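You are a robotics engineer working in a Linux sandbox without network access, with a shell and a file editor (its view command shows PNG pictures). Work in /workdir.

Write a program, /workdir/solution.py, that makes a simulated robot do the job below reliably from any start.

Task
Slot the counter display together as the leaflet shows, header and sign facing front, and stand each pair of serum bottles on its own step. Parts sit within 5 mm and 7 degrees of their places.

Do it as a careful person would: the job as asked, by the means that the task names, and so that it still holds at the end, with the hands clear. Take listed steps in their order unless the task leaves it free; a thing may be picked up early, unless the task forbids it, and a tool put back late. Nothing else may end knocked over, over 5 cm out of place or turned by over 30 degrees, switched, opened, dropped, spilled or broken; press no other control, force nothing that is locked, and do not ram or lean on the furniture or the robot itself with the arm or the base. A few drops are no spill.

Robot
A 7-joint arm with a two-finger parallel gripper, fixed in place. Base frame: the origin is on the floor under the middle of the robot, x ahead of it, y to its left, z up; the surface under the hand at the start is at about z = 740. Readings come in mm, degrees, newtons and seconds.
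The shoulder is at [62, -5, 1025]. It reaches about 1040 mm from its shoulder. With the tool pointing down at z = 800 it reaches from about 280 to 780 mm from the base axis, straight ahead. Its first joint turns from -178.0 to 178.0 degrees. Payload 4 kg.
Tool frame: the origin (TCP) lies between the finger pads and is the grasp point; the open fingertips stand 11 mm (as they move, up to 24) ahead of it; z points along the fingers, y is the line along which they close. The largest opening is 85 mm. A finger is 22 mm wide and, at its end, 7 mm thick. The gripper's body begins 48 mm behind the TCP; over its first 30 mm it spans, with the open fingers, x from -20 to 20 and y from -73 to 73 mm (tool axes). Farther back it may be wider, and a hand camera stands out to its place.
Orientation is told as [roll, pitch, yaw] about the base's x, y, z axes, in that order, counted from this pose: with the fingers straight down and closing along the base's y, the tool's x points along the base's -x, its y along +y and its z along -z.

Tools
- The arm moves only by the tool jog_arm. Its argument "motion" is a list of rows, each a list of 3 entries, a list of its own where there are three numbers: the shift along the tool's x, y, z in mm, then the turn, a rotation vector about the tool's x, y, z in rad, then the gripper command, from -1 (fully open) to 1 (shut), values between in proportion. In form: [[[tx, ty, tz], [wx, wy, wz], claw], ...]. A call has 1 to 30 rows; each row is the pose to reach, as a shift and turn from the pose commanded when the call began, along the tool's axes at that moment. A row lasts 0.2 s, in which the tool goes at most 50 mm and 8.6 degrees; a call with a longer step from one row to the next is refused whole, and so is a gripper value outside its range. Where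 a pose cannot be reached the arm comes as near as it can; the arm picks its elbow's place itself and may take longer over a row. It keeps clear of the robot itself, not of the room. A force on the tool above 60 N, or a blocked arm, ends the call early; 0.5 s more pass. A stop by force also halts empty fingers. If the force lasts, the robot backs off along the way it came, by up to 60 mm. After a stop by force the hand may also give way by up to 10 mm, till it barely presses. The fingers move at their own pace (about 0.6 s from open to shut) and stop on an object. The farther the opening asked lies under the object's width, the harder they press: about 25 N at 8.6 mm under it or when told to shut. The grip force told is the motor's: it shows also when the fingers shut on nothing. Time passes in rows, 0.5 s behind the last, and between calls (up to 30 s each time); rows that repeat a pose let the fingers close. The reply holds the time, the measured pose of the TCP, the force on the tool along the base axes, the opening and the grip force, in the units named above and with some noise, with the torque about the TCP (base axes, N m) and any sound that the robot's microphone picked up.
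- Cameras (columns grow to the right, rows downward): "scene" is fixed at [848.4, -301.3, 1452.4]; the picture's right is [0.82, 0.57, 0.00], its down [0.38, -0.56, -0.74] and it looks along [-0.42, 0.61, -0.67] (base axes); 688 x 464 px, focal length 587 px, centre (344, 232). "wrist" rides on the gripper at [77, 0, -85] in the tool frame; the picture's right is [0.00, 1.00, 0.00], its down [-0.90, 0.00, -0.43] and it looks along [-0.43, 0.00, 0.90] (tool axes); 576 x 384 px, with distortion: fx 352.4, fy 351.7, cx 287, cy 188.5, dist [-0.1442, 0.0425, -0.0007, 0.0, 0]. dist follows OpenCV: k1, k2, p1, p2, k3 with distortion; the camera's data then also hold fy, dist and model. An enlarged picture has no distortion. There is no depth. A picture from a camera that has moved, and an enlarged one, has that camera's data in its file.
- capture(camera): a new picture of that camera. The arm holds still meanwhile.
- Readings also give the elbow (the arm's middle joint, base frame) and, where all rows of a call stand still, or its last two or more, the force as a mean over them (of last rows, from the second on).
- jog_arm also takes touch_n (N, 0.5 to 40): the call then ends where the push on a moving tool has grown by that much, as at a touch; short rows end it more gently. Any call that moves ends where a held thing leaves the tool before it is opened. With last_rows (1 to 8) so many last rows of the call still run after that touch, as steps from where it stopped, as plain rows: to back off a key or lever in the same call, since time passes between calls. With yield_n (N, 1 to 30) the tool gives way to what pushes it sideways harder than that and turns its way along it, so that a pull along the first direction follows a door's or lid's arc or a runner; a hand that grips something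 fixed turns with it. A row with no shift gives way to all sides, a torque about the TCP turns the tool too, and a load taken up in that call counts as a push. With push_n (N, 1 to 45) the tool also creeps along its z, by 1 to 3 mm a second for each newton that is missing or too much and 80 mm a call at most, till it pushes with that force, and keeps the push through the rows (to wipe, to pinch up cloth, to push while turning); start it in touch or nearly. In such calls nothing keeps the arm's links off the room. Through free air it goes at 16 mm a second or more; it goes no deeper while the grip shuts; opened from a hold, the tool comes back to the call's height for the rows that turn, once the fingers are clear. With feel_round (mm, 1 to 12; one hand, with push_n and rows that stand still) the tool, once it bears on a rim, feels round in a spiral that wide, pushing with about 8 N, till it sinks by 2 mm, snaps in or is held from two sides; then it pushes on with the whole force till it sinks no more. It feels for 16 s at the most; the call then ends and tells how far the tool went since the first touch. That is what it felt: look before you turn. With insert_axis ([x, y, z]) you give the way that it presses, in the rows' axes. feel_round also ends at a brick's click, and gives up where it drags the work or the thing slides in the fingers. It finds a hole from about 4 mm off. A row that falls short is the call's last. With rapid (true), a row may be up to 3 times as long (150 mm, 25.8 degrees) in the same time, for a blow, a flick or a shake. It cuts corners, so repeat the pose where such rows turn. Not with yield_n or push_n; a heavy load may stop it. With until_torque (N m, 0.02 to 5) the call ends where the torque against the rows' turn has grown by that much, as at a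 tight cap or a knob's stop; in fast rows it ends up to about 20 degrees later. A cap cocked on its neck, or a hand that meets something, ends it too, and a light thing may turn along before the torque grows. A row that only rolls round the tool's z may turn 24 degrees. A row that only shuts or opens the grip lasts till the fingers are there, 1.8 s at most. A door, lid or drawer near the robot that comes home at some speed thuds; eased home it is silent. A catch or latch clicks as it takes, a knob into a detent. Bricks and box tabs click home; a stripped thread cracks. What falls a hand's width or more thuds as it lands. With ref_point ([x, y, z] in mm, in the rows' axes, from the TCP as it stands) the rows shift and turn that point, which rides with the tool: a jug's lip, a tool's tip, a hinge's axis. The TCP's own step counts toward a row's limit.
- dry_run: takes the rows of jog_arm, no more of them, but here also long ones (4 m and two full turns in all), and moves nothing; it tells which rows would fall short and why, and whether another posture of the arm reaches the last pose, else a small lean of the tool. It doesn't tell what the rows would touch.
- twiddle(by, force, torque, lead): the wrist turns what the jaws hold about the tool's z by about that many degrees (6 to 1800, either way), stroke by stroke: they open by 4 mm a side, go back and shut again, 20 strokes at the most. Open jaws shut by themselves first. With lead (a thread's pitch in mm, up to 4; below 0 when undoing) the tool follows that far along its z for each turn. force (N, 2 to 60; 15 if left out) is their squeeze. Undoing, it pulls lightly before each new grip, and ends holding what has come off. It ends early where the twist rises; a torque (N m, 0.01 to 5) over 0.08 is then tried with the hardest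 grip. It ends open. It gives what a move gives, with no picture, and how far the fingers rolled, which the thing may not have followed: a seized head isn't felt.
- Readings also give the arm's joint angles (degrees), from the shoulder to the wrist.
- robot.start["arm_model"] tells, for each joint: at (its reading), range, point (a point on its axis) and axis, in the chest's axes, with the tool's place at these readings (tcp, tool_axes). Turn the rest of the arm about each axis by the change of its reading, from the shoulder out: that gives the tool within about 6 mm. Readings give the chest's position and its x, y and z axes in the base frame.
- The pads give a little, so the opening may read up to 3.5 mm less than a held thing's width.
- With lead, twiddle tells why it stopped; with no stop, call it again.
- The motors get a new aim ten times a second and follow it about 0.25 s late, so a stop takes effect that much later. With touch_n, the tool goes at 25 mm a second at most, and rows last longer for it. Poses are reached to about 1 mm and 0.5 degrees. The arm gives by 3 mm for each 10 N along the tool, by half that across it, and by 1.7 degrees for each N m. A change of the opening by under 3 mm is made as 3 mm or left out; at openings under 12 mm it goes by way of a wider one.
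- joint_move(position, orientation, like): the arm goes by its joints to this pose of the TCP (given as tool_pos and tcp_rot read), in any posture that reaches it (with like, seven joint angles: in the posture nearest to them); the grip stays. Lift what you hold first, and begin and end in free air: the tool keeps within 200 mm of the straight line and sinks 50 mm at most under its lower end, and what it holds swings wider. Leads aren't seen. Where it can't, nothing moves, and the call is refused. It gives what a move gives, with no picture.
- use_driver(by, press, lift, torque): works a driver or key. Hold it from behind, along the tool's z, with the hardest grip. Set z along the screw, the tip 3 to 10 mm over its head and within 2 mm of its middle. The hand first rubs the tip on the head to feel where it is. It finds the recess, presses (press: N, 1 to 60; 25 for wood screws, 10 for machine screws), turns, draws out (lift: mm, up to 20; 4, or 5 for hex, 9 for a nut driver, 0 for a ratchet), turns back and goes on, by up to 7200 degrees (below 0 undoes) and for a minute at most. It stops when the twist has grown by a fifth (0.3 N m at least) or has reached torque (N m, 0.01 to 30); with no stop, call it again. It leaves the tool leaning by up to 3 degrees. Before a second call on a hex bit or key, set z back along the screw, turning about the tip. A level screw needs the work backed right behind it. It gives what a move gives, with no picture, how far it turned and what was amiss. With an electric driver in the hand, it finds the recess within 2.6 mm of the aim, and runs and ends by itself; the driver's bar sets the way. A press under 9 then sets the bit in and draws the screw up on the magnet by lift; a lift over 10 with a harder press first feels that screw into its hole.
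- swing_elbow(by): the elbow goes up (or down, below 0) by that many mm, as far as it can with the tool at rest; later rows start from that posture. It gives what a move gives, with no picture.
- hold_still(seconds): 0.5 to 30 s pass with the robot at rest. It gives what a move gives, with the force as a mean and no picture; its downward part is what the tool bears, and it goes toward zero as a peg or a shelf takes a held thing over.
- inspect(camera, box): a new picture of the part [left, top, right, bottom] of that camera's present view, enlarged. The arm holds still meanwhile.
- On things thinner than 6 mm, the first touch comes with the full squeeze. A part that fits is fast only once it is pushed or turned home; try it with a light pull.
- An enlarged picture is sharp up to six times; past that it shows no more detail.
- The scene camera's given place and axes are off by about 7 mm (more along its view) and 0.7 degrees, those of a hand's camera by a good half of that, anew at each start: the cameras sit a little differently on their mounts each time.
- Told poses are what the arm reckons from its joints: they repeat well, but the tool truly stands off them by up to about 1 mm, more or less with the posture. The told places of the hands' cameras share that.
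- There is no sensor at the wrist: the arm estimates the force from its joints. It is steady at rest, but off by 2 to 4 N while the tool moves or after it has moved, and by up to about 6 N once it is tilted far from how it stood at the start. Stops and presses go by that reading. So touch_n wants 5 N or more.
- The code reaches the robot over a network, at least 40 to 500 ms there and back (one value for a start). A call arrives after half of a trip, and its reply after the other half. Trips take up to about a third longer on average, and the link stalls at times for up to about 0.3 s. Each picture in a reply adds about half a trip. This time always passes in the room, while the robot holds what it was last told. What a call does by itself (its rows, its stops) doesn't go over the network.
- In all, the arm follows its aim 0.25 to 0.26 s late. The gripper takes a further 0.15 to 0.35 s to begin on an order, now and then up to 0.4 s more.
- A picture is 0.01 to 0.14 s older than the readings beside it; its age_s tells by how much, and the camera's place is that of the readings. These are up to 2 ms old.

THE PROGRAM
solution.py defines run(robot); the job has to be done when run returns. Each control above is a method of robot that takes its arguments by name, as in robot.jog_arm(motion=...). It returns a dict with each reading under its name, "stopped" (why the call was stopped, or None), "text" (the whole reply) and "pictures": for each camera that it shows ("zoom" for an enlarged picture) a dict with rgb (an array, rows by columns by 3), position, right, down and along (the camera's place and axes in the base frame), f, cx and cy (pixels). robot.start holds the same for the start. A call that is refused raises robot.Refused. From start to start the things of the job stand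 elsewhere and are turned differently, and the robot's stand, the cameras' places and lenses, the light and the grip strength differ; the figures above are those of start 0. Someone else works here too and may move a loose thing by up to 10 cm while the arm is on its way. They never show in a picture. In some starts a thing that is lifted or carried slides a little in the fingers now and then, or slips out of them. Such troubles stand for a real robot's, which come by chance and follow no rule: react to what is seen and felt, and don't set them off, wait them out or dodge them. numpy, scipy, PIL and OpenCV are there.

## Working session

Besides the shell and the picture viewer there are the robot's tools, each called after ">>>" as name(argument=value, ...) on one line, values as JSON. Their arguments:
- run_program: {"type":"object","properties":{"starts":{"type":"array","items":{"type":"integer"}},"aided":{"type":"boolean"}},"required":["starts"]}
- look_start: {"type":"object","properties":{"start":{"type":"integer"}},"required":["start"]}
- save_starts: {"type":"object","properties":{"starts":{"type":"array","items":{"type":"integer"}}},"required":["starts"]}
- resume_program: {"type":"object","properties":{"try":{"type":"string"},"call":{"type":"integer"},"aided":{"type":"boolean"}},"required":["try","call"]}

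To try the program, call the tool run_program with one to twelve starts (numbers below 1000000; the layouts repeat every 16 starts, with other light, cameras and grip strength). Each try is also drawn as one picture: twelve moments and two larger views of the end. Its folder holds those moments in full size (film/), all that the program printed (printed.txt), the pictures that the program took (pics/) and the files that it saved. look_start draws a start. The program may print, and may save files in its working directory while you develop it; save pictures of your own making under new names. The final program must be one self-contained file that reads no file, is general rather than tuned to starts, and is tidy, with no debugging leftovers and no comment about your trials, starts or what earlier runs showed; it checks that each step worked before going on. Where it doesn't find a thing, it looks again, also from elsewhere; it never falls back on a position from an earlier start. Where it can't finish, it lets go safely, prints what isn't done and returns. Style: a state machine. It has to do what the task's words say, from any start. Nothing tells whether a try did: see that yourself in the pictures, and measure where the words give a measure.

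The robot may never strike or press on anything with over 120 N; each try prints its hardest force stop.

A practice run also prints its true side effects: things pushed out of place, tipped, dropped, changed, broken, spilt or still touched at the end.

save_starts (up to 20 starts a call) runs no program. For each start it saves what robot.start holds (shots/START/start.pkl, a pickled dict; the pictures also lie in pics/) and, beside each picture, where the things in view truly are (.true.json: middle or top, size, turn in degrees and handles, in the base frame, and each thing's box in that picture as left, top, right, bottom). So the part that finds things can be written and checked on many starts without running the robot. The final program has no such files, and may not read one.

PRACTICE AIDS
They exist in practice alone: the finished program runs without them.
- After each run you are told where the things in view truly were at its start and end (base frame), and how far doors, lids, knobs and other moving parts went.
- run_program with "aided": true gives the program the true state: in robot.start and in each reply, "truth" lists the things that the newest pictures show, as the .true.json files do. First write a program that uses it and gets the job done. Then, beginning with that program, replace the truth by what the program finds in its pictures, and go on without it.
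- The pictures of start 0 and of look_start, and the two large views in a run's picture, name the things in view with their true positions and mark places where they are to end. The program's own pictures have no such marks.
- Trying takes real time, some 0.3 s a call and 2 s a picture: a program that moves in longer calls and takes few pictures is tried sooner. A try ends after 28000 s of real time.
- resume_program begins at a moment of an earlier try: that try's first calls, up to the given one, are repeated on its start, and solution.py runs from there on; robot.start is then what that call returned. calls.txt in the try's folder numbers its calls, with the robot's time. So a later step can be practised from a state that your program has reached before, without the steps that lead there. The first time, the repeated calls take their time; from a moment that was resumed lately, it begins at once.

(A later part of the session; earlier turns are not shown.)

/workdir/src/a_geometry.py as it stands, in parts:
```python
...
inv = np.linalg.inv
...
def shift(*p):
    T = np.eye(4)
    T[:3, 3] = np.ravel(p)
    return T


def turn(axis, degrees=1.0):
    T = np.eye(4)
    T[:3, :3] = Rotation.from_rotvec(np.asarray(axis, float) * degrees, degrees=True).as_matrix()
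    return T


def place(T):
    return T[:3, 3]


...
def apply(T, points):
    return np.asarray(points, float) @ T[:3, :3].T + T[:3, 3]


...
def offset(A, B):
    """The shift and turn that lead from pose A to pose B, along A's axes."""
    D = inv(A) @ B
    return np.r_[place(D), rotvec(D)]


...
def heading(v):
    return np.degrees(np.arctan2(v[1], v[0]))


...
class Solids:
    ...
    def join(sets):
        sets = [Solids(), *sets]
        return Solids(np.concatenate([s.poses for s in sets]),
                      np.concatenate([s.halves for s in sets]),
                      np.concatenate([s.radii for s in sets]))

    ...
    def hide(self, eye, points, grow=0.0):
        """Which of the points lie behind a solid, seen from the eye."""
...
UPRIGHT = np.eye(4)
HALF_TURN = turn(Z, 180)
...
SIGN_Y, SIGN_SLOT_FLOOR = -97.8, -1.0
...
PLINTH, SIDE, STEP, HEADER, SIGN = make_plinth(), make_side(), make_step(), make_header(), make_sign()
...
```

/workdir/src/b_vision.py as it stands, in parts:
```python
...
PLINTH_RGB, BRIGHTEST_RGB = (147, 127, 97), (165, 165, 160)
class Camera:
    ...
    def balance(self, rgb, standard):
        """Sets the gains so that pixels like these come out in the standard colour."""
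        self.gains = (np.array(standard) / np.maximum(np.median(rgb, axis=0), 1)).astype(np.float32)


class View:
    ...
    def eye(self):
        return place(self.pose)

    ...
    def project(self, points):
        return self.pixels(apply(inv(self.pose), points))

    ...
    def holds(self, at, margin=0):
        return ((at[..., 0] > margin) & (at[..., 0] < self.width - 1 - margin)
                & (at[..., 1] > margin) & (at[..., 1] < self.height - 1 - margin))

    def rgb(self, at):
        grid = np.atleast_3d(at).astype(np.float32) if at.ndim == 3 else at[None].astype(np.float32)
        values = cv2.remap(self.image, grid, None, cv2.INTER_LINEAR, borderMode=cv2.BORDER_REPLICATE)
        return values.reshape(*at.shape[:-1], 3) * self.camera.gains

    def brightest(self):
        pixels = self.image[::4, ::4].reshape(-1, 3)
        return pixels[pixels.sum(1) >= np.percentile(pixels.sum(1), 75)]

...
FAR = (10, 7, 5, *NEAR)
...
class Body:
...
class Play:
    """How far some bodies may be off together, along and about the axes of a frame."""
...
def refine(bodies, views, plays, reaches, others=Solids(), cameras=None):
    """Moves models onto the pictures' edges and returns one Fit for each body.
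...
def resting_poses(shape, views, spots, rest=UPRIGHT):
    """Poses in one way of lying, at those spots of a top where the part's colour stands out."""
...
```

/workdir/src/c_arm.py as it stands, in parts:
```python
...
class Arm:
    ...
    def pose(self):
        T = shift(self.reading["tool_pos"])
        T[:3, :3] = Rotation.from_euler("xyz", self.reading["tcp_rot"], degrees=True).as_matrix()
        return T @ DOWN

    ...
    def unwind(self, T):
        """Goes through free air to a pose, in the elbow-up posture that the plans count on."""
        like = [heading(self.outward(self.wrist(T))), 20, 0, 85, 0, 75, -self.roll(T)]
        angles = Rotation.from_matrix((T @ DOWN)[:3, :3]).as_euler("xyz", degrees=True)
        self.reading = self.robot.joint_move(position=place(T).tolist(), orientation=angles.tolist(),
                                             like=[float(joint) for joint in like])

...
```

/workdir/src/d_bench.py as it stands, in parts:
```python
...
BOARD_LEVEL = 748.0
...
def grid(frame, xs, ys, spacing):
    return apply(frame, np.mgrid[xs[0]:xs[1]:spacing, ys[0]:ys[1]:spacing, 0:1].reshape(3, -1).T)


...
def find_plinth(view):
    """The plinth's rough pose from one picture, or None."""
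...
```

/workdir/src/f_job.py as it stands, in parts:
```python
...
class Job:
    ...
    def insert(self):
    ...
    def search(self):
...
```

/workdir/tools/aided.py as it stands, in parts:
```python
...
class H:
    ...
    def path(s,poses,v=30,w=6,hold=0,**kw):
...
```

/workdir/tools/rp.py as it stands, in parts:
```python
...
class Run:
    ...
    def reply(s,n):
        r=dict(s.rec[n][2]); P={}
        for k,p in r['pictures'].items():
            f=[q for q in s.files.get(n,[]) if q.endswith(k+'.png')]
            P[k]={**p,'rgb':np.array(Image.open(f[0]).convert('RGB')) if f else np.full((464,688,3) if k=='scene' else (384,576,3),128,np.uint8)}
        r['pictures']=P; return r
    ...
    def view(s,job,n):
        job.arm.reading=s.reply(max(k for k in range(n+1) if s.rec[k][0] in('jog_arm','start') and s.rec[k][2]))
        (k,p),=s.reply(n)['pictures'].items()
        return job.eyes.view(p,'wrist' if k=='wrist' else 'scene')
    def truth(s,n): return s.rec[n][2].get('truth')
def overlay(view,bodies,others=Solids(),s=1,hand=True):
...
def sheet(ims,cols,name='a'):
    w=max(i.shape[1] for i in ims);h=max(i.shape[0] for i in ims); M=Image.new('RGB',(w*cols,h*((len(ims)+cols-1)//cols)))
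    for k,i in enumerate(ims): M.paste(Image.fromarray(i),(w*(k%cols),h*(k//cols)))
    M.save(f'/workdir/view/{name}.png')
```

>>> run_program(starts=[200,201,202,203,204,205,206,207,208,209,210,211], aided=true)

```text
start 200: the program ran to its end; ended at 445 s after 337 calls; force stops 0; side effects: none; picture: runs/029_start200/film.png
truly, at the start (base frame, mm): display side middle [383.0, 468.0, 824.0], turned -45.0 degrees; display side middle [341.0, 511.0, 824.0], turned -45.0 degrees; display step middle [783.0, 288.0, 763.0], turned -45.0 degrees; serum bottle middle [499.0, 239.0, 782.0], turned -20.0 degrees; serum bottle middle [376.0, 362.0, 782.0], turned -95.0 degrees; display step middle [726.0, 231.0, 763.0], turned -45.0 degrees; serum bottle middle [581.0, 157.0, 782.0], turned 30.0 degrees; serum bottle middle [458.0, 280.0, 782.0], turned -45.0 degrees; display step middle [670.0, 175.0, 763.0], turned -45.0 degrees; serum bottle middle [417.0, 321.0, 782.0], turned -70.0 degrees; serum bottle middle [540.0, 198.0, 782.0], turned 5.0 degrees; display header middle [433.0, 645.0, 800.0], turned -45.0 degrees; display sign middle [277.0, 581.0, 769.0], turned -45.0 degrees
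truly, at the end (base frame, mm): display side middle [612.0, 375.0, 830.0], turned -45.0 degrees; display side middle [514.0, 474.0, 830.0], turned -45.0 degrees; display step middle [595.0, 457.0, 867.0], turned -45.0 degrees; serum bottle middle [542.0, 359.0, 850.0], turned -25.0 degrees; serum bottle middle [497.0, 405.0, 850.0], turned -104.0 degrees; display step middle [557.0, 419.0, 837.0], turned -45.0 degrees; serum bottle middle [580.0, 397.0, 880.0], turned 56.0 degrees; serum bottle middle [534.0, 441.0, 880.0], turned -41.0 degrees; display step middle [519.0, 382.0, 807.0], turned -45.0 degrees; serum bottle middle [572.0, 479.0, 910.0], turned -71.0 degrees; serum bottle middle [617.0, 434.0, 910.0], turned 21.0 degrees; display header middle [620.0, 481.0, 912.0], turned -45.0 degrees; display sign middle [486.0, 349.0, 781.0], turned -45.0 degrees; display work board middle [528.0, 386.0, 750.0], turned -45.0 degrees; display plinth middle [556.0, 417.0, 761.0], turned -45.0 degrees
The display stands complete.

start 201: the program ran to its end; ended at 535 s after 338 calls; force stops 0; side effects: none; picture: runs/029_start201/film.png
truly, at the start (base frame, mm): display side middle [348.0, 503.0, 824.0], turned -45.0 degrees; display side middle [305.0, 546.0, 824.0], turned -45.0 degrees; display step middle [747.0, 323.0, 763.0], turned -45.0 degrees; serum bottle middle [464.0, 274.0, 782.0], turned -20.0 degrees; serum bottle middle [341.0, 397.0, 782.0], turned -95.0 degrees; display step middle [691.0, 267.0, 763.0], turned -45.0 degrees; serum bottle middle [546.0, 192.0, 782.0], turned 30.0 degrees; serum bottle middle [423.0, 315.0, 782.0], turned -45.0 degrees; display step middle [634.0, 210.0, 763.0], turned -45.0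 degrees; serum bottle middle [397.0, 351.0, 782.0], turned -71.0 degrees; serum bottle middle [505.0, 233.0, 782.0], turned 5.0 degrees; display header middle [397.0, 680.0, 800.0], turned -45.0 degrees; display sign middle [242.0, 617.0, 769.0], turned -45.0 degrees; display work board middle [493.0, 422.0, 750.0], turned -45.0 degrees; display plinth middle [522.0, 451.0, 761.0], turned -45.0 degrees
truly, at the end (base frame, mm): display side middle [579.0, 408.0, 830.0], turned -45.0 degrees; display side middle [480.0, 507.0, 830.0], turned -45.0 degrees; display step middle [561.0, 489.0, 867.0], turned -45.0 degrees; serum bottle middle [508.0, 391.0, 850.0], turned -11.0 degrees; serum bottle middle [464.0, 436.0, 850.0], turned -100.0 degrees; display step middle [525.0, 451.0, 837.0], turned -45.0 degrees; serum bottle middle [548.0, 428.0, 880.0], turned 60.0 degrees; serum bottle middle [502.0, 474.0, 880.0], turned -44.0 degrees; display step middle [486.0, 414.0, 807.0], turned -45.0 degrees; serum bottle middle [538.0, 511.0, 910.0], turned -113.0 degrees; serum bottle middle [583.0, 467.0, 910.0], turned 28.0 degrees; display header middle [586.0, 514.0, 912.0], turned -45.0 degrees; display sign middle [454.0, 382.0, 781.0], turned -45.0 degrees; display work board middle [493.0, 422.0, 750.0], turned -45.0 degrees; display plinth middle [523.0, 451.0, 761.0], turned -45.0 degrees
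The display stands complete.

start 202: the program ran to its end; ended at 907 s after 518 calls; force stops 0; side effects: none; picture: runs/029_start202/film.png
truly, at the start (base frame, mm): display side middle [454.0, 468.0, 824.0], turned -45.0 degrees; display side middle [412.0, 511.0, 824.0], turned -45.0 degrees; display step middle [853.0, 288.0, 763.0], turned -45.0 degrees; serum bottle middle [570.0, 239.0, 782.0], turned -20.0 degrees; serum bottle middle [436.0, 355.0, 782.0], turned 142.0 degrees; display step middle [797.0, 231.0, 763.0], turned -45.0 degrees; serum bottle middle [652.0, 157.0, 782.0], turned 30.0 degrees; serum bottle middle [529.0, 280.0, 782.0], turned -45.0 degrees; display step middle [740.0, 175.0, 763.0], turned -45.0 degrees; serum bottle middle [488.0, 321.0, 782.0], turned -70.0 degrees; serum bottle middle [611.0, 198.0, 782.0], turned 5.0 degrees; display header middle [503.0, 645.0, 800.0], turned -45.0 degrees; display sign middle [348.0, 581.0, 769.0], turned -45.0 degrees; display work board middle [599.0, 387.0, 750.0], turned -45.0 degrees; display plinth middle [628.0, 416.0, 761.0], turned -45.0 degrees
truly, at the end (base frame, mm): display side middle [684.0, 372.0, 830.0], turned -45.0 degrees; display side middle [585.0, 471.0, 830.0], turned -45.0 degrees; display step middle [665.0, 453.0, 867.0], turned -44.0 degrees; serum bottle middle [615.0, 356.0, 850.0], turned -19.0 degrees; serum bottle middle [569.0, 401.0, 850.0], turned 148.0 degrees; display step middle [629.0, 416.0, 837.0], turned -45.0 degrees; serum bottle middle [651.0, 395.0, 880.0], turned 40.0 degrees; serum bottle middle [606.0, 439.0, 880.0], turned -30.0 degrees; display step middle [592.0, 378.0, 807.0], turned -45.0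 degrees; serum bottle middle [643.0, 475.0, 910.0], turned -69.0 degrees; serum bottle middle [687.0, 431.0, 910.0], turned 1.0 degrees; display header middle [691.0, 478.0, 912.0], turned -45.0 degrees; display sign middle [559.0, 347.0, 781.0], turned -45.0 degrees; display work board middle [597.0, 385.0, 750.0], turned -45.0 degrees; display plinth middle [628.0, 416.0, 761.0], turned -45.0 degrees
The display stands complete.

start 203: the program ran to its end; ended at 283 s after 84 calls; force stops 0; side effects: none; picture: runs/029_start203/film.png
truly, at the start (base frame, mm): display side middle [313.0, 468.0, 824.0], turned -45.0 degrees; display side middle [270.0, 511.0, 824.0], turned -45.0 degrees; display step middle [712.0, 288.0, 763.0], turned -45.0 degrees; serum bottle middle [429.0, 239.0, 782.0], turned -20.0 degrees; serum bottle middle [280.0, 369.0, 782.0], turned 105.0 degrees; display step middle [655.0, 231.0, 763.0], turned -45.0 degrees; serum bottle middle [511.0, 157.0, 782.0], turned 30.0 degrees; serum bottle middle [385.0, 287.0, 782.0], turned 91.0 degrees; display step middle [599.0, 175.0, 763.0], turned -45.0 degrees; serum bottle middle [346.0, 321.0, 782.0], turned -70.0 degrees; serum bottle middle [470.0, 198.0, 782.0], turned 5.0 degrees; display header middle [362.0, 645.0, 800.0], turned -45.0 degrees; display sign middle [206.0, 581.0, 769.0], turned -45.0 degrees
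truly, at the end (base frame, mm): display side middle [313.0, 468.0, 824.0], turned -45.0 degrees; display side middle [270.0, 511.0, 824.0], turned -45.0 degrees; display step middle [712.0, 288.0, 763.0], turned -45.0 degrees; serum bottle middle [429.0, 239.0, 782.0], turned -20.0 degrees; serum bottle middle [280.0, 369.0, 782.0], turned 105.0 degrees; display step middle [655.0, 231.0, 763.0], turned -45.0 degrees; serum bottle middle [511.0, 157.0, 782.0], turned 30.0 degrees; serum bottle middle [385.0, 287.0, 782.0], turned 91.0 degrees; display step middle [599.0, 175.0, 763.0], turned -45.0 degrees; serum bottle middle [346.0, 321.0, 782.0], turned -70.0 degrees; serum bottle middle [470.0, 198.0, 782.0], turned 5.0 degrees; display header middle [362.0, 645.0, 800.0], turned -45.0 degrees; display sign middle [206.0, 581.0, 769.0], turned -45.0 degrees; display leaflet middle [641.0, 640.0, 873.0], turned -42.0 degrees; display plinth middle [486.0, 416.0, 761.0], turned -45.0 degrees
Stopped: too many looks for a way to take the right side
Not done: right side, left side, front step, middle step, top step, header, left purple bottle, right purple bottle, left yellow bottle, right yellow bottle, left pink bottle, right pink bottle, sign

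start 204: the program ran to its end; ended at 550 s after 347 calls; force stops 0; side effects: none; picture: runs/029_start204/film.png
truly, at the start (base frame, mm): display side middle [419.0, 433.0, 824.0], turned -45.0 degrees; display side middle [376.0, 475.0, 824.0], turned -45.0 degrees; display step middle [818.0, 252.0, 763.0], turned -45.0 degrees; serum bottle middle [549.0, 211.0, 782.0], turned 156.0 degrees; serum bottle middle [419.0, 337.0, 782.0], turned -121.0 degrees; display step middle [762.0, 196.0, 763.0], turned -45.0 degrees; serum bottle middle [640.0, 124.0, 782.0], turned -106.0 degrees; serum bottle middle [494.0, 245.0, 782.0], turned -45.0 degrees; display step middle [705.0, 139.0, 763.0], turned -45.0 degrees; serum bottle middle [453.0, 286.0, 782.0], turned -70.0 degrees; serum bottle middle [576.0, 163.0, 782.0], turned 5.0 degrees; display header middle [468.0, 610.0, 800.0], turned -45.0 degrees; display sign middle [313.0, 546.0, 769.0], turned -45.0 degrees; display work board middle [564.0, 351.0, 750.0], turned -45.0 degrees; display plinth middle [593.0, 380.0, 761.0], turned -45.0 degrees
truly, at the end (base frame, mm): display side middle [648.0, 339.0, 830.0], turned -45.0 degrees; display side middle [549.0, 438.0, 830.0], turned -45.0 degrees; display step middle [631.0, 420.0, 867.0], turned -45.0 degrees; serum bottle middle [579.0, 323.0, 850.0], turned 164.0 degrees; serum bottle middle [533.0, 368.0, 850.0], turned -114.0 degrees; display step middle [593.0, 383.0, 837.0], turned -45.0 degrees; serum bottle middle [616.0, 360.0, 880.0], turned -90.0 degrees; serum bottle middle [571.0, 405.0, 880.0], turned -24.0 degrees; display step middle [555.0, 345.0, 807.0], turned -45.0 degrees; serum bottle middle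 [608.0, 443.0, 910.0], turned -59.0 degrees; serum bottle middle [653.0, 397.0, 910.0], turned 12.0 degrees; display header middle [656.0, 445.0, 912.0], turned -45.0 degrees; display sign middle [523.0, 312.0, 781.0], turned -45.0 degrees; display work board middle [564.0, 351.0, 750.0], turned -45.0 degrees; display plinth middle [592.0, 381.0, 761.0], turned -45.0 degrees
The display stands complete.

start 205: the program ran to its end; ended at 610 s after 342 calls; force stops 0; side effects: none; picture: runs/029_start205/film.png
truly, at the start (base frame, mm): display side middle [206.0, 503.0, 824.0], turned -45.0 degrees; display side middle [164.0, 546.0, 824.0], turned -45.0 degrees; display step middle [606.0, 323.0, 763.0], turned -45.0 degrees; serum bottle middle [341.0, 281.0, 782.0], turned 108.0 degrees; serum bottle middle [199.0, 397.0, 782.0], turned -95.0 degrees; display step middle [549.0, 267.0, 763.0], turned -45.0 degrees; serum bottle middle [404.0, 192.0, 782.0], turned 30.0 degrees; serum bottle middle [282.0, 330.0, 782.0], turned -7.0 degrees; display step middle [493.0, 210.0, 763.0], turned -45.0 degrees; serum bottle middle [248.0, 375.0, 782.0], turned 91.0 degrees; serum bottle middle [363.0, 233.0, 782.0], turned 5.0 degrees; display header middle [256.0, 680.0, 800.0], turned -45.0 degrees; display sign middle [100.0, 617.0, 769.0], turned -45.0 degrees; display plinth middle [380.0, 451.0, 761.0], turned -45.0 degrees; display work board middle [351.0, 422.0, 750.0], turned -45.0 degrees
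truly, at the end (base frame, mm): display side middle [439.0, 408.0, 830.0], turned -45.0 degrees; display side middle [340.0, 507.0, 830.0], turned -45.0 degrees; display step middle [421.0, 489.0, 867.0], turned 135.0 degrees; serum bottle middle [323.0, 436.0, 850.0], turned 117.0 degrees; serum bottle middle [369.0, 391.0, 850.0], turned -127.0 degrees; display step middle [384.0, 451.0, 837.0], turned 135.0 degrees; serum bottle middle [360.0, 475.0, 880.0], turned 69.0 degrees; serum bottle middle [407.0, 428.0, 880.0], turned -23.0 degrees; display step middle [346.0, 414.0, 807.0], turned 135.0 degrees; serum bottle middle [444.0, 467.0, 910.0], turned 69.0 degrees; serum bottle middle [399.0, 511.0, 910.0], turned 16.0 degrees; display header middle [445.0, 514.0, 912.0], turned -45.0 degrees; display sign middle [314.0, 381.0, 781.0], turned -45.0 degrees; display work board middle [352.0, 423.0, 750.0], turned -45.0 degrees; display plinth middle [382.0, 451.0, 761.0], turned -45.0 degrees
The display stands complete.

start 206: the program ran to its end; ended at 458 s after 341 calls; force stops 0; side effects: none; picture: runs/029_start206/film.png
truly, at the start (base frame, mm): display side middle [277.0, 574.0, 824.0], turned -45.0 degrees; display side middle [235.0, 617.0, 824.0], turned -45.0 degrees; display step middle [677.0, 394.0, 763.0], turned -45.0 degrees; serum bottle middle [393.0, 345.0, 782.0], turned -20.0 degrees; serum bottle middle [257.0, 493.0, 782.0], turned 98.0 degrees; display step middle [620.0, 337.0, 763.0], turned -45.0 degrees; serum bottle middle [475.0, 263.0, 782.0], turned 30.0 degrees; serum bottle middle [352.0, 386.0, 782.0], turned -45.0 degrees; display step middle [564.0, 281.0, 763.0], turned -45.0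 degrees; serum bottle middle [311.0, 427.0, 782.0], turned -70.0 degrees; serum bottle middle [438.0, 291.0, 782.0], turned 114.0 degrees; display header middle [327.0, 751.0, 800.0], turned -45.0 degrees; display sign middle [171.0, 687.0, 769.0], turned -45.0 degrees
truly, at the end (base frame, mm): display side middle [510.0, 480.0, 830.0], turned -45.0 degrees; display side middle [411.0, 578.0, 830.0], turned -45.0 degrees; display step middle [493.0, 560.0, 867.0], turned 135.0 degrees; serum bottle middle [394.0, 509.0, 850.0], turned -12.0 degrees; serum bottle middle [440.0, 464.0, 850.0], turned 73.0 degrees; display step middle [455.0, 523.0, 837.0], turned 135.0 degrees; serum bottle middle [477.0, 500.0, 880.0], turned 36.0 degrees; serum bottle middle [433.0, 545.0, 880.0], turned -45.0 degrees; display step middle [417.0, 486.0, 807.0], turned 135.0 degrees; serum bottle middle [515.0, 538.0, 910.0], turned -86.0 degrees; serum bottle middle [471.0, 584.0, 910.0], turned 169.0 degrees; display header middle [517.0, 586.0, 912.0], turned -45.0 degrees; display sign middle [384.0, 453.0, 781.0], turned -46.0 degrees; display work board middle [422.0, 493.0, 750.0], turned -45.0 degrees; display plinth middle [453.0, 522.0, 761.0], turned -45.0 degrees
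The display stands complete.

start 207: the program ran to its end; ended at 470 s after 337 calls; force stops 0; side effects: none; picture: runs/029_start207/film.png
truly, at the start (base frame, mm): display side middle [383.0, 397.0, 824.0], turned -45.0 degrees; display side middle [341.0, 440.0, 824.0], turned -45.0 degrees; display step middle [783.0, 217.0, 763.0], turned -45.0 degrees; serum bottle middle [502.0, 184.0, 782.0], turned -126.0 degrees; serum bottle middle [376.0, 291.0, 782.0], turned -95.0 degrees; display step middle [726.0, 161.0, 763.0], turned -45.0 degrees; serum bottle middle [598.0, 97.0, 782.0], turned -76.0 degrees; serum bottle middle [458.0, 209.0, 782.0], turned -45.0 degrees; display step middle [670.0, 104.0, 763.0], turned -45.0 degrees; serum bottle middle [417.0, 250.0, 782.0], turned -70.0 degrees; serum bottle middle [540.0, 127.0, 782.0], turned 5.0 degrees; display header middle [433.0, 574.0, 800.0], turned -45.0 degrees; display sign middle [277.0, 511.0, 769.0], turned -45.0 degrees
truly, at the end (base frame, mm): display side middle [614.0, 303.0, 830.0], turned -45.0 degrees; display side middle [515.0, 403.0, 830.0], turned -45.0 degrees; display step middle [596.0, 385.0, 867.0], turned -45.0 degrees; serum bottle middle [544.0, 288.0, 850.0], turned -118.0 degrees; serum bottle middle [498.0, 333.0, 850.0], turned -101.0 degrees; display step middle [558.0, 348.0, 837.0], turned -45.0 degrees; serum bottle middle [581.0, 325.0, 880.0], turned -62.0 degrees; serum bottle middle [536.0, 371.0, 880.0], turned -15.0 degrees; display step middle [521.0, 311.0, 807.0], turned -45.0 degrees; serum bottle middle [573.0, 408.0, 910.0], turned -65.0 degrees; serum bottle middle [619.0, 362.0, 910.0], turned 29.0 degrees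; display header middle [621.0, 409.0, 912.0], turned -45.0 degrees; display sign middle [489.0, 277.0, 781.0], turned -45.0 degrees; display work board middle [528.0, 316.0, 750.0], turned -45.0 degrees; display plinth middle [557.0, 347.0, 761.0], turned -45.0 degrees
The display stands complete.

start 208: the program ran to its end; ended at 436 s after 338 calls; force stops 0; side effects: none; picture: runs/029_start208/film.png
truly, at the start (base frame, mm): display side middle [313.0, 397.0, 824.0], turned -45.0 degrees; display side middle [270.0, 440.0, 824.0], turned -45.0 degrees; display step middle [712.0, 217.0, 763.0], turned -45.0 degrees; serum bottle middle [429.0, 168.0, 782.0], turned -20.0 degrees; serum bottle middle [313.0, 301.0, 782.0], turned -23.0 degrees; display step middle [655.0, 161.0, 763.0], turned -45.0 degrees; serum bottle middle [511.0, 86.0, 782.0], turned 30.0 degrees; serum bottle middle [400.0, 219.0, 782.0], turned -45.0 degrees; display step middle [599.0, 104.0, 763.0], turned -45.0 degrees; serum bottle middle [346.0, 250.0, 782.0], turned -70.0 degrees; serum bottle middle [470.0, 127.0, 782.0], turned 5.0 degrees; display header middle [362.0, 574.0, 800.0], turned -45.0 degrees; display sign middle [206.0, 511.0, 769.0], turned -45.0 degrees; display work board middle [458.0, 316.0, 750.0], turned -45.0 degrees; display plinth middle [486.0, 345.0, 761.0], turned -45.0 degrees
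truly, at the end (base frame, mm): display side middle [543.0, 303.0, 830.0], turned -45.0 degrees; display side middle [444.0, 403.0, 830.0], turned -45.0 degrees; display step middle [526.0, 385.0, 867.0], turned -45.0 degrees; serum bottle middle [473.0, 287.0, 850.0], turned -17.0 degrees; serum bottle middle [428.0, 333.0, 850.0], turned -27.0 degrees; display step middle [488.0, 347.0, 837.0], turned -45.0 degrees; serum bottle middle [510.0, 324.0, 880.0], turned 57.0 degrees; serum bottle middle [466.0, 371.0, 880.0], turned -34.0 degrees; display step middle [451.0, 310.0, 807.0], turned -45.0 degrees; serum bottle middle [504.0, 407.0, 910.0], turned -73.0 degrees; serum bottle middle [548.0, 363.0, 910.0], turned 27.0 degrees; display header middle [550.0, 409.0, 912.0], turned -45.0 degrees; display sign middle [418.0, 277.0, 781.0], turned -45.0 degrees; display work board middle [458.0, 316.0, 750.0], turned -45.0 degrees; display plinth middle [487.0, 346.0, 761.0], turned -45.0 degrees
The display stands complete.

start 209: the program ran to its end; ended at 447 s after 347 calls; force stops 0; side effects: none; picture: runs/029_start209/film.png
truly, at the start (base frame, mm): display side middle [383.0, 397.0, 824.0], turned -45.0 degrees; display side middle [341.0, 440.0, 824.0], turned -45.0 degrees; display step middle [783.0, 217.0, 763.0], turned -45.0 degrees; serum bottle middle [499.0, 185.0, 782.0], turned -29.0 degrees; serum bottle middle [367.0, 291.0, 782.0], turned 71.0 degrees; display step middle [726.0, 161.0, 763.0], turned -45.0 degrees; serum bottle middle [581.0, 86.0, 782.0], turned 30.0 degrees; serum bottle middle [458.0, 209.0, 782.0], turned -45.0 degrees; display step middle [670.0, 104.0, 763.0], turned -45.0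 degrees; serum bottle middle [417.0, 250.0, 782.0], turned -70.0 degrees; serum bottle middle [540.0, 127.0, 782.0], turned 5.0 degrees; display header middle [433.0, 574.0, 800.0], turned -45.0 degrees; display sign middle [277.0, 511.0, 769.0], turned -45.0 degrees
truly, at the end (base frame, mm): display side middle [614.0, 302.0, 830.0], turned -45.0 degrees; display side middle [516.0, 401.0, 830.0], turned -45.0 degrees; display step middle [597.0, 384.0, 867.0], turned -45.0 degrees; serum bottle middle [544.0, 286.0, 850.0], turned -27.0 degrees; serum bottle middle [499.0, 331.0, 850.0], turned 66.0 degrees; display step middle [560.0, 345.0, 837.0], turned -45.0 degrees; serum bottle middle [582.0, 323.0, 880.0], turned 51.0 degrees; serum bottle middle [537.0, 368.0, 880.0], turned -13.0 degrees; display step middle [522.0, 308.0, 807.0], turned -45.0 degrees; serum bottle middle [575.0, 406.0, 910.0], turned -55.0 degrees; serum bottle middle [619.0, 361.0, 910.0], turned 42.0 degrees; display header middle [622.0, 408.0, 912.0], turned -45.0 degrees; display sign middle [488.0, 276.0, 781.0], turned -45.0 degrees; display work board middle [528.0, 316.0, 750.0], turned -45.0 degrees; display plinth middle [558.0, 345.0, 761.0], turned -45.0 degrees
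The display stands complete.

start 210: the program ran to its end; ended at 546 s after 362 calls; force stops 0; side effects: none; picture: runs/029_start210/film.png
truly, at the start (base frame, mm): display side middle [313.0, 397.0, 824.0], turned -45.0 degrees; display side middle [270.0, 440.0, 824.0], turned -45.0 degrees; display step middle [712.0, 217.0, 763.0], turned -45.0 degrees; serum bottle middle [429.0, 168.0, 782.0], turned -20.0 degrees; serum bottle middle [293.0, 315.0, 782.0], turned 21.0 degrees; display step middle [655.0, 161.0, 763.0], turned -45.0 degrees; serum bottle middle [511.0, 86.0, 782.0], turned 30.0 degrees; serum bottle middle [387.0, 209.0, 782.0], turned -45.0 degrees; display step middle [599.0, 104.0, 763.0], turned -45.0 degrees; serum bottle middle [346.0, 250.0, 782.0], turned -70.0 degrees; serum bottle middle [485.0, 136.0, 782.0], turned -149.0 degrees; display header middle [362.0, 574.0, 800.0], turned -45.0 degrees; display sign middle [206.0, 511.0, 769.0], turned -45.0 degrees; display work board middle [457.0, 316.0, 750.0], turned -45.0 degrees; display plinth middle [486.0, 345.0, 761.0], turned -45.0 degrees
truly, at the end (base frame, mm): display side middle [544.0, 305.0, 830.0], turned -45.0 degrees; display side middle [446.0, 404.0, 830.0], turned -45.0 degrees; display step middle [527.0, 387.0, 867.0], turned -45.0 degrees; serum bottle middle [474.0, 288.0, 850.0], turned -15.0 degrees; serum bottle middle [430.0, 333.0, 850.0], turned 13.0 degrees; display step middle [489.0, 349.0, 837.0], turned -45.0 degrees; serum bottle middle [512.0, 326.0, 880.0], turned 48.0 degrees; serum bottle middle [466.0, 372.0, 880.0], turned -37.0 degrees; display step middle [452.0, 311.0, 807.0], turned -45.0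 degrees; serum bottle middle [504.0, 410.0, 910.0], turned -61.0 degrees; serum bottle middle [550.0, 365.0, 910.0], turned -115.0 degrees; display header middle [551.0, 410.0, 912.0], turned -45.0 degrees; display sign middle [418.0, 279.0, 781.0], turned -45.0 degrees; display work board middle [458.0, 316.0, 750.0], turned -45.0 degrees; display plinth middle [488.0, 348.0, 761.0], turned -45.0 degrees
The display stands complete.

start 211: the program ran to its end; ended at 484 s after 358 calls; force stops 0; side effects: none; picture: runs/029_start211/film.png
truly, at the start (base frame, mm): display side middle [277.0, 574.0, 824.0], turned -45.0 degrees; display side middle [235.0, 617.0, 824.0], turned -45.0 degrees; display step middle [677.0, 394.0, 763.0], turned -45.0 degrees; serum bottle middle [393.0, 345.0, 782.0], turned -20.0 degrees; serum bottle middle [252.0, 500.0, 782.0], turned -98.0 degrees; display step middle [620.0, 337.0, 763.0], turned -45.0 degrees; serum bottle middle [475.0, 263.0, 782.0], turned 30.0 degrees; serum bottle middle [358.0, 399.0, 782.0], turned 75.0 degrees; display step middle [564.0, 281.0, 763.0], turned -45.0 degrees; serum bottle middle [311.0, 427.0, 782.0], turned -70.0 degrees; serum bottle middle [434.0, 304.0, 782.0], turned 5.0 degrees; display header middle [327.0, 751.0, 800.0], turned -45.0 degrees; display sign middle [171.0, 687.0, 769.0], turned -45.0 degrees
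truly, at the end (base frame, mm): display side middle [510.0, 480.0, 830.0], turned -45.0 degrees; display side middle [410.0, 579.0, 830.0], turned -45.0 degrees; display step middle [491.0, 561.0, 867.0], turned 135.0 degrees; serum bottle middle [393.0, 508.0, 850.0], turned -5.0 degrees; serum bottle middle [439.0, 464.0, 850.0], turned -121.0 degrees; display step middle [454.0, 524.0, 837.0], turned 135.0 degrees; serum bottle middle [430.0, 546.0, 880.0], turned 55.0 degrees; serum bottle middle [477.0, 501.0, 880.0], turned 63.0 degrees; display step middle [416.0, 486.0, 807.0], turned 135.0 degrees; serum bottle middle [513.0, 538.0, 910.0], turned -79.0 degrees; serum bottle middle [468.0, 584.0, 910.0], turned 24.0 degrees; display header middle [516.0, 586.0, 912.0], turned -45.0 degrees; display sign middle [384.0, 453.0, 781.0], turned -44.0 degrees; display work board middle [422.0, 492.0, 750.0], turned -45.0 degrees; display plinth middle [453.0, 522.0, 761.0], turned -45.0 degrees
The display stands complete.
```

```bash
cd /workdir; python tools/lg.py 029 12 | cut -c1-190
```

```text
== 029_start200 layout 8 445s The display stands complete.
   END worst mm bottle 2.4, deg side 0
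== 029_start201 layout 9 533s The display stands complete.
   END worst mm bottle 2.1, deg side 0
== 029_start202 layout 10 905s The display stands complete.
   right side      ! 33 stopped in row 5: the held thing left the tool; the commanded pose is  [] F [0.2, -0.2, 1.7] w 0.0
   right side   32 84s carry>EXC 
   right side   33 88s recover>search 
   right side   35 105s search>choose missing [] side(-85.6 -45.7 31.7)t77 err(1.1 -1.3 -0.6) tilt 0/0 cpu12
   right side   44 105s choose>approach right side cost 9.4 to '' lean 1.25 0.0 tilt 17 60 w78 at(130.0 -35.0 76.0)t0
   top step     165 318s choose>approach top step cost 11.6 to '' lean 13.75 0.0 tilt 10 10 w44 at(249.6 -90.6 16.2)t0
   top step     178 344s aim>insert slip(-2.1 0.4 9.8 -0.3 0.8 0.3) fit 764/0.61 err(0.6 0.9 -2.6) tilt 1/13 | base fit 91/1.00 err(2.0 -0.4 -0.5) tilt 0/0
   header       213 394s choose>approach header cost 10.8 to '' lean 8.25 0.0 tilt 10 10 w6 at(-160.0 -85.6 51.8)t0
   header       224 420s lift>EXC 
   header       225 425s recover>carry 
   header       237 446s verify>choose misfit(-4.9 3.8 11.5) 4.0 fit 1055/0.77 err(-5.7 -7.0 9.6) tilt 4/3
   header       252 472s aim>insert slip(4.7 1.2 6.8 0.1 0.1 -0.1) fit 1263/0.89 err(1.2 -0.7 -0.7) tilt 16/16 | base fit 3184/0.96 err(0.7 -0.4 -0.9) tilt 0/0
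   END worst mm bottle 1.6, deg step 1
== 029_start203 layout 11 282s Stopped: too many looks for a way to take the right side
Not done: right side, left side, front step, middle step, top step, header, left purple bottle, right purple bottle, left yellow bottle, right 
                0 30s survey>choose missing ['side', 'side', 'pink bottle', 'pink bottle', 'yellow bottle', 'yellow bottle', 'purple bottle', 'purple bottle']  err(-0.9 0.8 -1.1) tilt 0/0 cp
                20 30s choose>search 
                20 128s search>choose missing ['side', 'side', 'pink bottle', 'pink bottle', 'yellow bottle', 'yellow bottle', 'purple bottle', 'purple bottle']  err(-0.7 0.8 -1.4) tilt 0/0 
                42 128s choose>search 
                42 202s search>choose missing ['side', 'side', 'pink bottle', 'pink bottle', 'yellow bottle', 'yellow bottle', 'purple bottle', 'purple bottle']  err(-0.7 0.8 -1.4) tilt 0/0 
                63 202s choose>search 
                63 282s search>choose missing ['side', 'side', 'pink bottle', 'pink bottle', 'yellow bottle', 'yellow bottle', 'purple bottle', 'purple bottle']  err(-0.7 0.9 -1.4) tilt 0/0 
                84 282s choose>EXC 
   END worst mm sign 315.3, deg side 0
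== 029_start204 layout 12 549s The display stands complete.
   right side   33 76s aim>insert slip(-3.3 1.0 4.9 -0.0 3.9 -0.0) fit 943/0.98 err(1.3 -0.4 -0.2) tilt 4/5 | base fit 1345/0.99 err(0.2 -0.5 -1.8) tilt 0/0
   left side    59 122s insert>aim stops [22.0] left 42.0 F(1.8 -1.6 -1.6) probes 7
   END worst mm bottle 2.1, deg side 0
== 029_start205 layout 13 608s The display stands complete.
   top step     133 276s aim>insert slip(-0.4 1.7 5.3 0.2 -0.1 0.1) fit 698/0.88 err(0.2 1.3 -1.1) tilt 0/0 | base fit 1952/0.97 err(-0.7 1.1 -1.2) tilt 0/0
   END worst mm bottle 2.1, deg side 0
== 029_start206 layout 14 458s The display stands complete.
   top step     132 211s aim>insert slip(-0.6 0.3 4.1 0.2 0.4 -0.0) fit 776/0.92 err(-0.4 0.8 -0.1) tilt 2/2 | base fit 2038/0.96 err(-0.4 1.5 -0.7) tilt 0/0
   right pink b 300 408s aim>insert slip(-0.7 -0.6 6.1 0.3 1.0 0.0) fit 521/0.91 err(-0.8 0.6 -2.5) tilt 1/0 | base fit 3268/0.88 err(-1.1 1.4 -0.6) tilt 0/0
   END worst mm bottle 3.0, deg sign 1
== 029_start207 layout 15 470s The display stands complete.
   END worst mm header 1.5, deg side 0
== 029_start208 layout 0 435s The display stands complete.
   END worst mm bottle 2.2, deg side 0
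== 029_start209 layout 1 446s The display stands complete.
   sign         323 426s insert>aim stops [13.5, 12.6] left 37.0 F(-2.7 -0.1 -2.4) probes 7
   END worst mm bottle 1.7, deg side 0
== 029_start210 layout 2 545s The display stands complete.
   front step      ! 81 stopped in row 5: the held thing left the tool; the commanded pose is  [] F [1.4, -0.5, 2.0] w 0.0
   front step   80 140s carry>EXC 
   front step   81 144s recover>search 
   front step   83 154s search>choose missing []  err(-1.2 -0.3 -1.8) tilt 0/0 cpu14
   front step   105 191s aim>insert slip(0.8 0.5 4.0 -0.0 0.0 -0.0) fit 778/1.00 err(-0.6 -0.7 -1.1) tilt 0/0 | base fit 1433/0.98 err(-1.3 -0.4 -1.7) tilt 0/0
   END worst mm bottle 2.2, deg side 0
== 029_start211 layout 3 483s The display stands complete.
   header       158 258s insert>aim stops [28.3, 28.0] left 47.7 F(-1.9 0.4 -0.8) probes 7
   header       167 269s insert>aim stops [25.3, 12.4, 11.6] left 48.5 F(-1.9 -1.2 -1.3) probes 6
   END worst mm bottle 1.6, deg sign 1
```

```bash
cd /workdir; cat > /tmp/a.py <<'E'
import sys; sys.path.insert(0,'tools')
from rp import *
r=Run('029_start203')
job=r.job(20,'choose')
print({k:c.gains for k,c in job.eyes.cameras.items()})
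ns=[n for n in range(1,21) if r.rec[n][0] in('capture','inspect')]
vs=[r.view(job,n) for n in ns]
ims=[np.clip(v.image,0,255).astype(np.uint8) for v in (vs[0],vs[2],vs[-2])]+[overlay(v,job.bench.bodies) for v in (vs[0],vs[2],vs[-2])]
sheet(ims,3)
print([ (p.shape.name,apply(inv(job.bench.frame),place(p.pose))) for p in job.bench.bodies], job.bench.frame)
E
python /tmp/a.py
```

```text
{'scene': array([1.02, 1.13, 1.2 ], dtype=float32), 'wrist': array([1.04, 1.07, 1.09], dtype=float32)}
[('plinth', array([-0.,  0., 13.])), ('step', array([-250.02,  -69.28,   15.15])), ('step', array([-249.97,   10.66,   15.23])), ('step', array([-249.9 ,   90.79,   15.42])), ('header', array([250.55, -74.34,  51.95])), ('sign', array([315.6 ,  80.98,  21.56]))] [[ -0.71  -0.71  -0.   485.96]
 [  0.71  -0.71  -0.   417.25]
 [ -0.    -0.     1.   746.94]
 [  0.     0.     0.     1.  ]]
```

View /workdir/view/a.png

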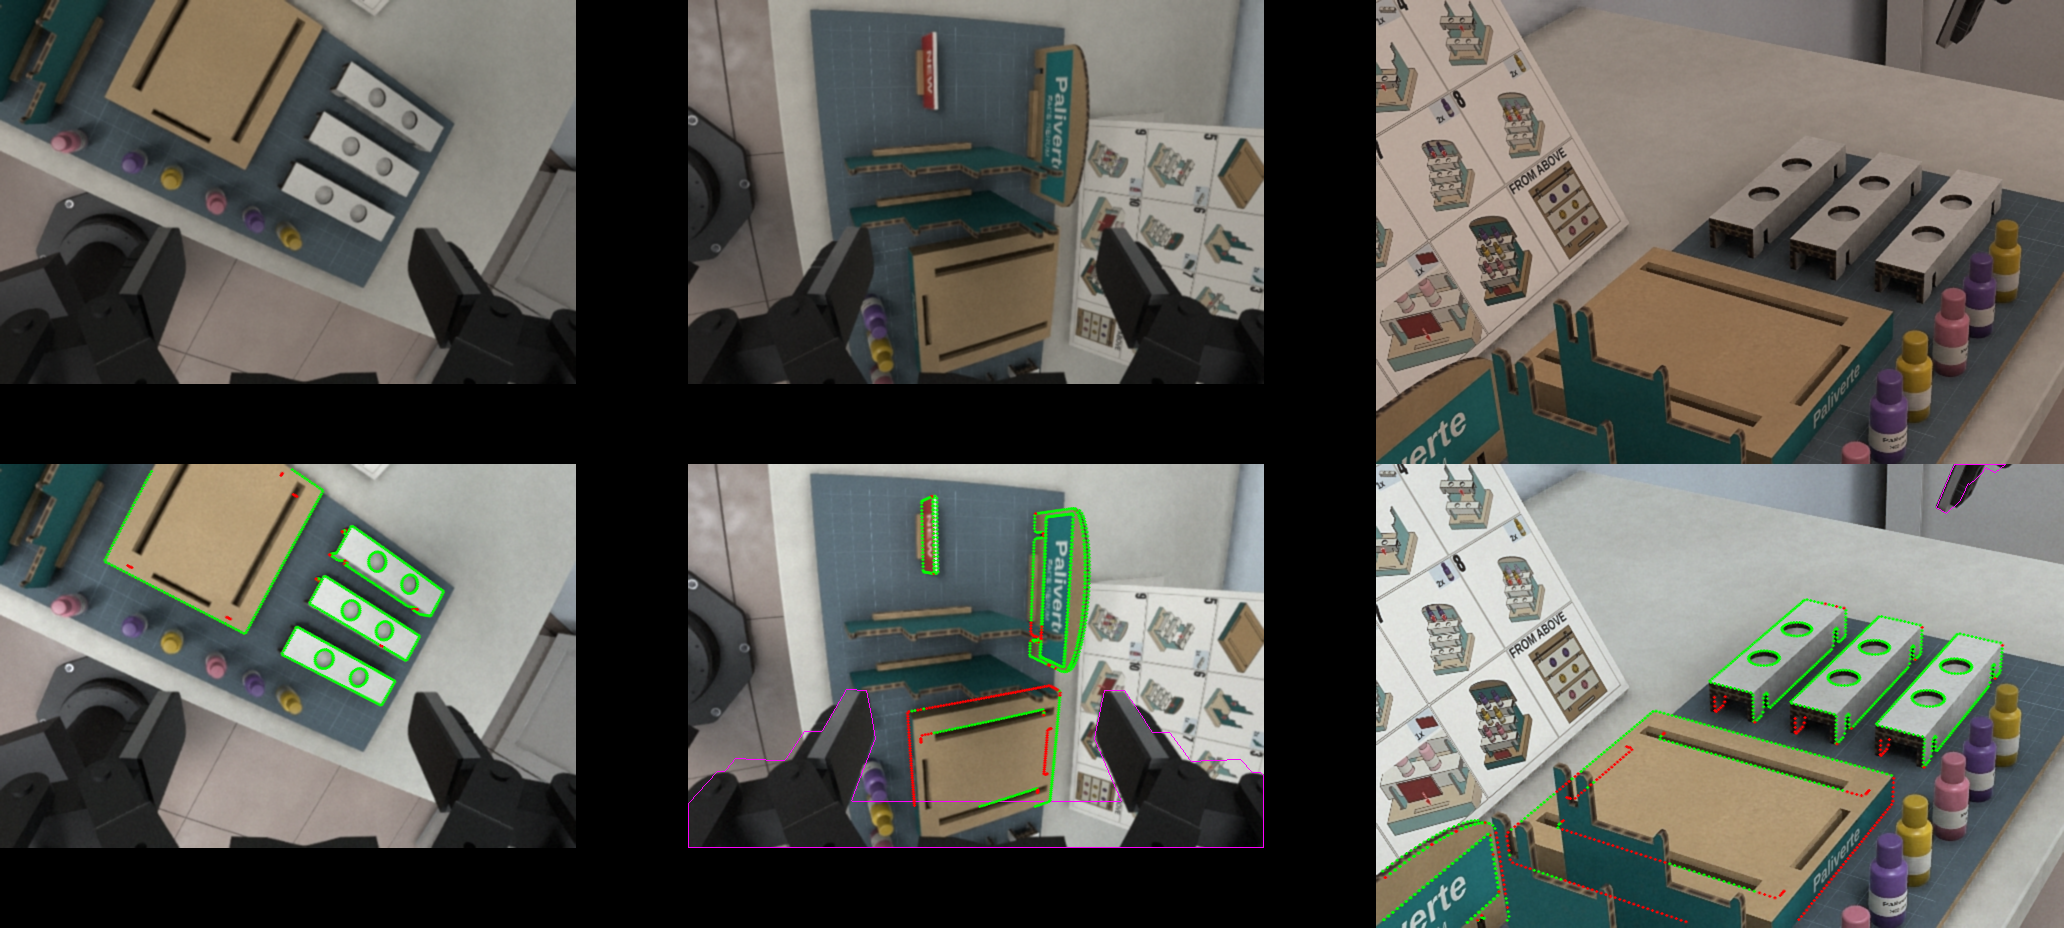

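```bash
cd /workdir; cat > /tmp/a.py <<'E'
import sys; sys.path.insert(0,'tools')
from rp import *
from multiprocessing import Pool
def one(name):
    r=Run(name); job=r.job()
    end=[q[0] for q in r.snaps if q[1]=='choose'][0]
    ns=[n for n in range(1,end+1) if r.rec[n][0]=='capture']
    def view(n):
        job.arm.reading=r.reply(max(k for k in range(n+1) if r.rec[k][0] in('jog_arm','start','joint_move'))); return job.eyes.view(r.reply(n)['pictures']['wrist'],'wrist')
    views=[view(n) for n in ns if 'wrist' in r.rec[n][2]['pictures']]
    camera=views[0].camera; camera.balance(views[0].brightest(), BRIGHTEST_RGB)
    t=[t for n in range(end+1) for t in (r.truth(n) or []) if 'plinth' in t['name']][0]
    out=name
    for facing in (UPRIGHT,HALF_TURN):
        camera.correction=np.eye(4)
        body=Body(PLINTH,shift(t['centre'])@turn(Z,-45)@facing)
        f=refine([body], views, [Play([body], (20, 20, 3, 0, 0, 20))], FAR, cameras={camera: (4, 4, 6, 0.5, 0.5, 0.5)})[0]
        pts=apply(f.pose,[(x,SIGN_Y,11) for x in range(-36,37,4)]); L=[]
        for v in views:
            at=v.project(pts); L+=list(v.rgb(at)[v.holds(at,2)&~v.hand.hide(v.eye,pts,3)].mean(1))
        out+=f' | {f.seen:.0f}/{f.support:.2f} m{f.merit:.0f} slot {np.median(L):.0f}'
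    return out+' '+str(camera.gains)
print('\n'.join(Pool(2).map(one,[os.path.basename(d) for d in sorted(glob.glob('runs/029*'))])))
E
python /tmp/a.py
```

```text
029_start200 | 7993/0.91 m4662 slot 35 | 7761/0.80 m3642 slot 115 [1.06 1.03 1.  ]
029_start201 | 8153/0.90 m4668 slot 32 | 7478/0.79 m3464 slot 130 [1.13 1.07 1.04]
029_start202 | 7468/0.95 m4607 slot 32 | 7157/0.83 m3580 slot 123 [0.89 0.93 0.96]
029_start203 | 7469/0.92 m4387 slot 27 | 7189/0.82 m3507 slot 123 [1.14 1.16 1.18]
029_start204 | 8032/0.89 m4528 slot 38 | 7718/0.79 m3516 slot 124 [0.84 0.85 0.88]
029_start205 | 7668/0.94 m4680 slot 37 | 7415/0.83 m3678 slot 138 [1.02 1.   1.03]
029_start206 | 7861/0.94 m4802 slot 28 | 7534/0.83 m3752 slot 117 [0.96 1.   1.05]
029_start207 | 8022/0.93 m4788 slot 26 | 7708/0.81 m3709 slot 118 [0.96 0.96 0.98]
029_start208 | 8074/0.95 m4973 slot 25 | 7754/0.83 m3878 slot 117 [1.03 1.02 1.02]
029_start209 | 7574/0.93 m4535 slot 27 | 7268/0.81 m3514 slot 125 [0.98 1.01 1.07]
029_start210 | 7972/0.93 m4791 slot 28 | 7670/0.81 m3712 slot 123 [1.22 1.26 1.29]
029_start211 | 7622/0.94 m4637 slot 33 | 7310/0.83 m3637 slot 127 [1.05 1.02 1.02]
```

```bash
cd /workdir; cat > /tmp/a.py <<'E'
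import sys; sys.path.insert(0,'tools')
from rp import *
r=Run('029_start203'); job=r.job()
print([(n,r.rec[n][0],list(r.rec[n][2]['pictures'])) for n in range(21)])
ns=[n for n in range(1,21) if r.rec[n][0]=='capture']
def view(n):
    job.arm.reading=r.reply(max(k for k in range(n+1) if r.rec[k][0] in('jog_arm','start','joint_move'))); return job.eyes.view(r.reply(n)['pictures']['wrist'],'wrist')
views=[view(n) for n in ns if 'wrist' in r.rec[n][2]['pictures']]
camera=views[0].camera; camera.balance(views[0].brightest(), BRIGHTEST_RGB)
rough=find_plinth(views[0]); print(None if rough is None else (place(rough),heading(rough[:3,0])))
spots = grid(shift(*place(rough)[:2], BOARD_LEVEL), (-120, 120), (-120, 120), 8)
for seed in search(PLINTH, views, resting_poses(PLINTH, views, spots)):
    print('seed',place(seed.pose),heading(seed.pose[:3,0]),seed.seen,seed.support)
    for facing in (UPRIGHT, HALF_TURN):
        camera.correction = np.eye(4)
        body = Body(PLINTH, seed.pose @ facing)
        f=refine([body], views, [Play([body], (20, 20, 3, 0, 0, 20))], FAR, cameras={camera: (4, 4, 6, 0.5, 0.5, 0.5)})[0]
        print('   ',place(f.pose),heading(f.pose[:3,0]),f.seen,f.support,f.merit,offset(np.eye(4),camera.correction))
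sheet([overlay(v,[]) for v in views],4)
E
python /tmp/a.py
```

```text
[(0, 'start', ['scene', 'wrist']), (1, 'jog_arm', []), (2, 'jog_arm', []), (3, 'joint_move', []), (4, 'capture', ['wrist']), (5, 'jog_arm', []), (6, 'capture', ['wrist']), (7, 'jog_arm', []), (8, 'capture', ['wrist']), (9, 'jog_arm', []), (10, 'capture', ['wrist']), (11, 'jog_arm', []), (12, 'capture', ['wrist']), (13, 'jog_arm', []), (14, 'capture', ['wrist']), (15, 'jog_arm', []), (16, 'capture', ['wrist']), (17, 'jog_arm', []), (18, 'capture', ['wrist']), (19, 'inspect', ['zoom']), (20, 'inspect', ['zoom'])]
(array([496.12, 422.27, 750.32]), np.float64(-44.93086409831768))
seed [494.07 421.76 756.59] -44.98379067151113 7848.943649815854 0.4813989862869262
    [497.99 418.41 753.64] -45.172748445351125 7900.205013351772 0.6219769842431186 2306.678034700817 [ 5.68 -6.57 -5.7  -0.95 -0.46  0.05]
    [486.13 417.34 759.48] 135.06328234181908 7197.209948663653 0.8179641311422147 3511.980299247763 [ -2.57   4.99 -10.91  -0.54  -0.31  -0.16]
seed [494.44 422.27 757.13] 135.00339245713957 7391.31794621831 0.45810320286931333
    [486.13 417.34 759.48] 135.05897157400892 7196.2111267912505 0.8176181745846347 3509.0033335715866 [ -2.56   5.   -10.89  -0.54  -0.31  -0.16]
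    [497.97 418.38 753.67] -45.1710473709883 7899.154357022021 0.6220081226925099 2306.617234652361 [ 5.55 -6.54 -5.66 -0.95 -0.44  0.04]
seed [479.36 422.68 759.69] -135.19600827509962 7780.565471750371 0.28577646652529654
    [480.51 422.35 757.52] -134.99103624875863 7596.188901663146 0.34115416109732144 84.72911473483582 [-2.68  0.34  1.87  0.18  0.54 -0.14]
    [480.09 421.15 759.21] 45.097624157337854 7729.706359953026 0.2944521106610084 -274.7747463065098 [ 0.27 -2.32 -1.62 -0.33  0.27 -0.16]
seed [538.69 466.69 757.73] 134.96377193940197 6364.034368377992 0.25999252082539953
    [542.31 469.24 738.13] 134.6044511755634 6716.576811186854 0.31423305258084194 -105.89991341871952 [-0.61  0.33 13.8   0.66 -0.34  0.25]
    [541.35 468.45 737.6 ] -45.37071717818643 8280.874478575928 0.2486450266485215 -673.6903225314832 [-1.03  0.35 14.22  0.68 -0.35  0.38]
```

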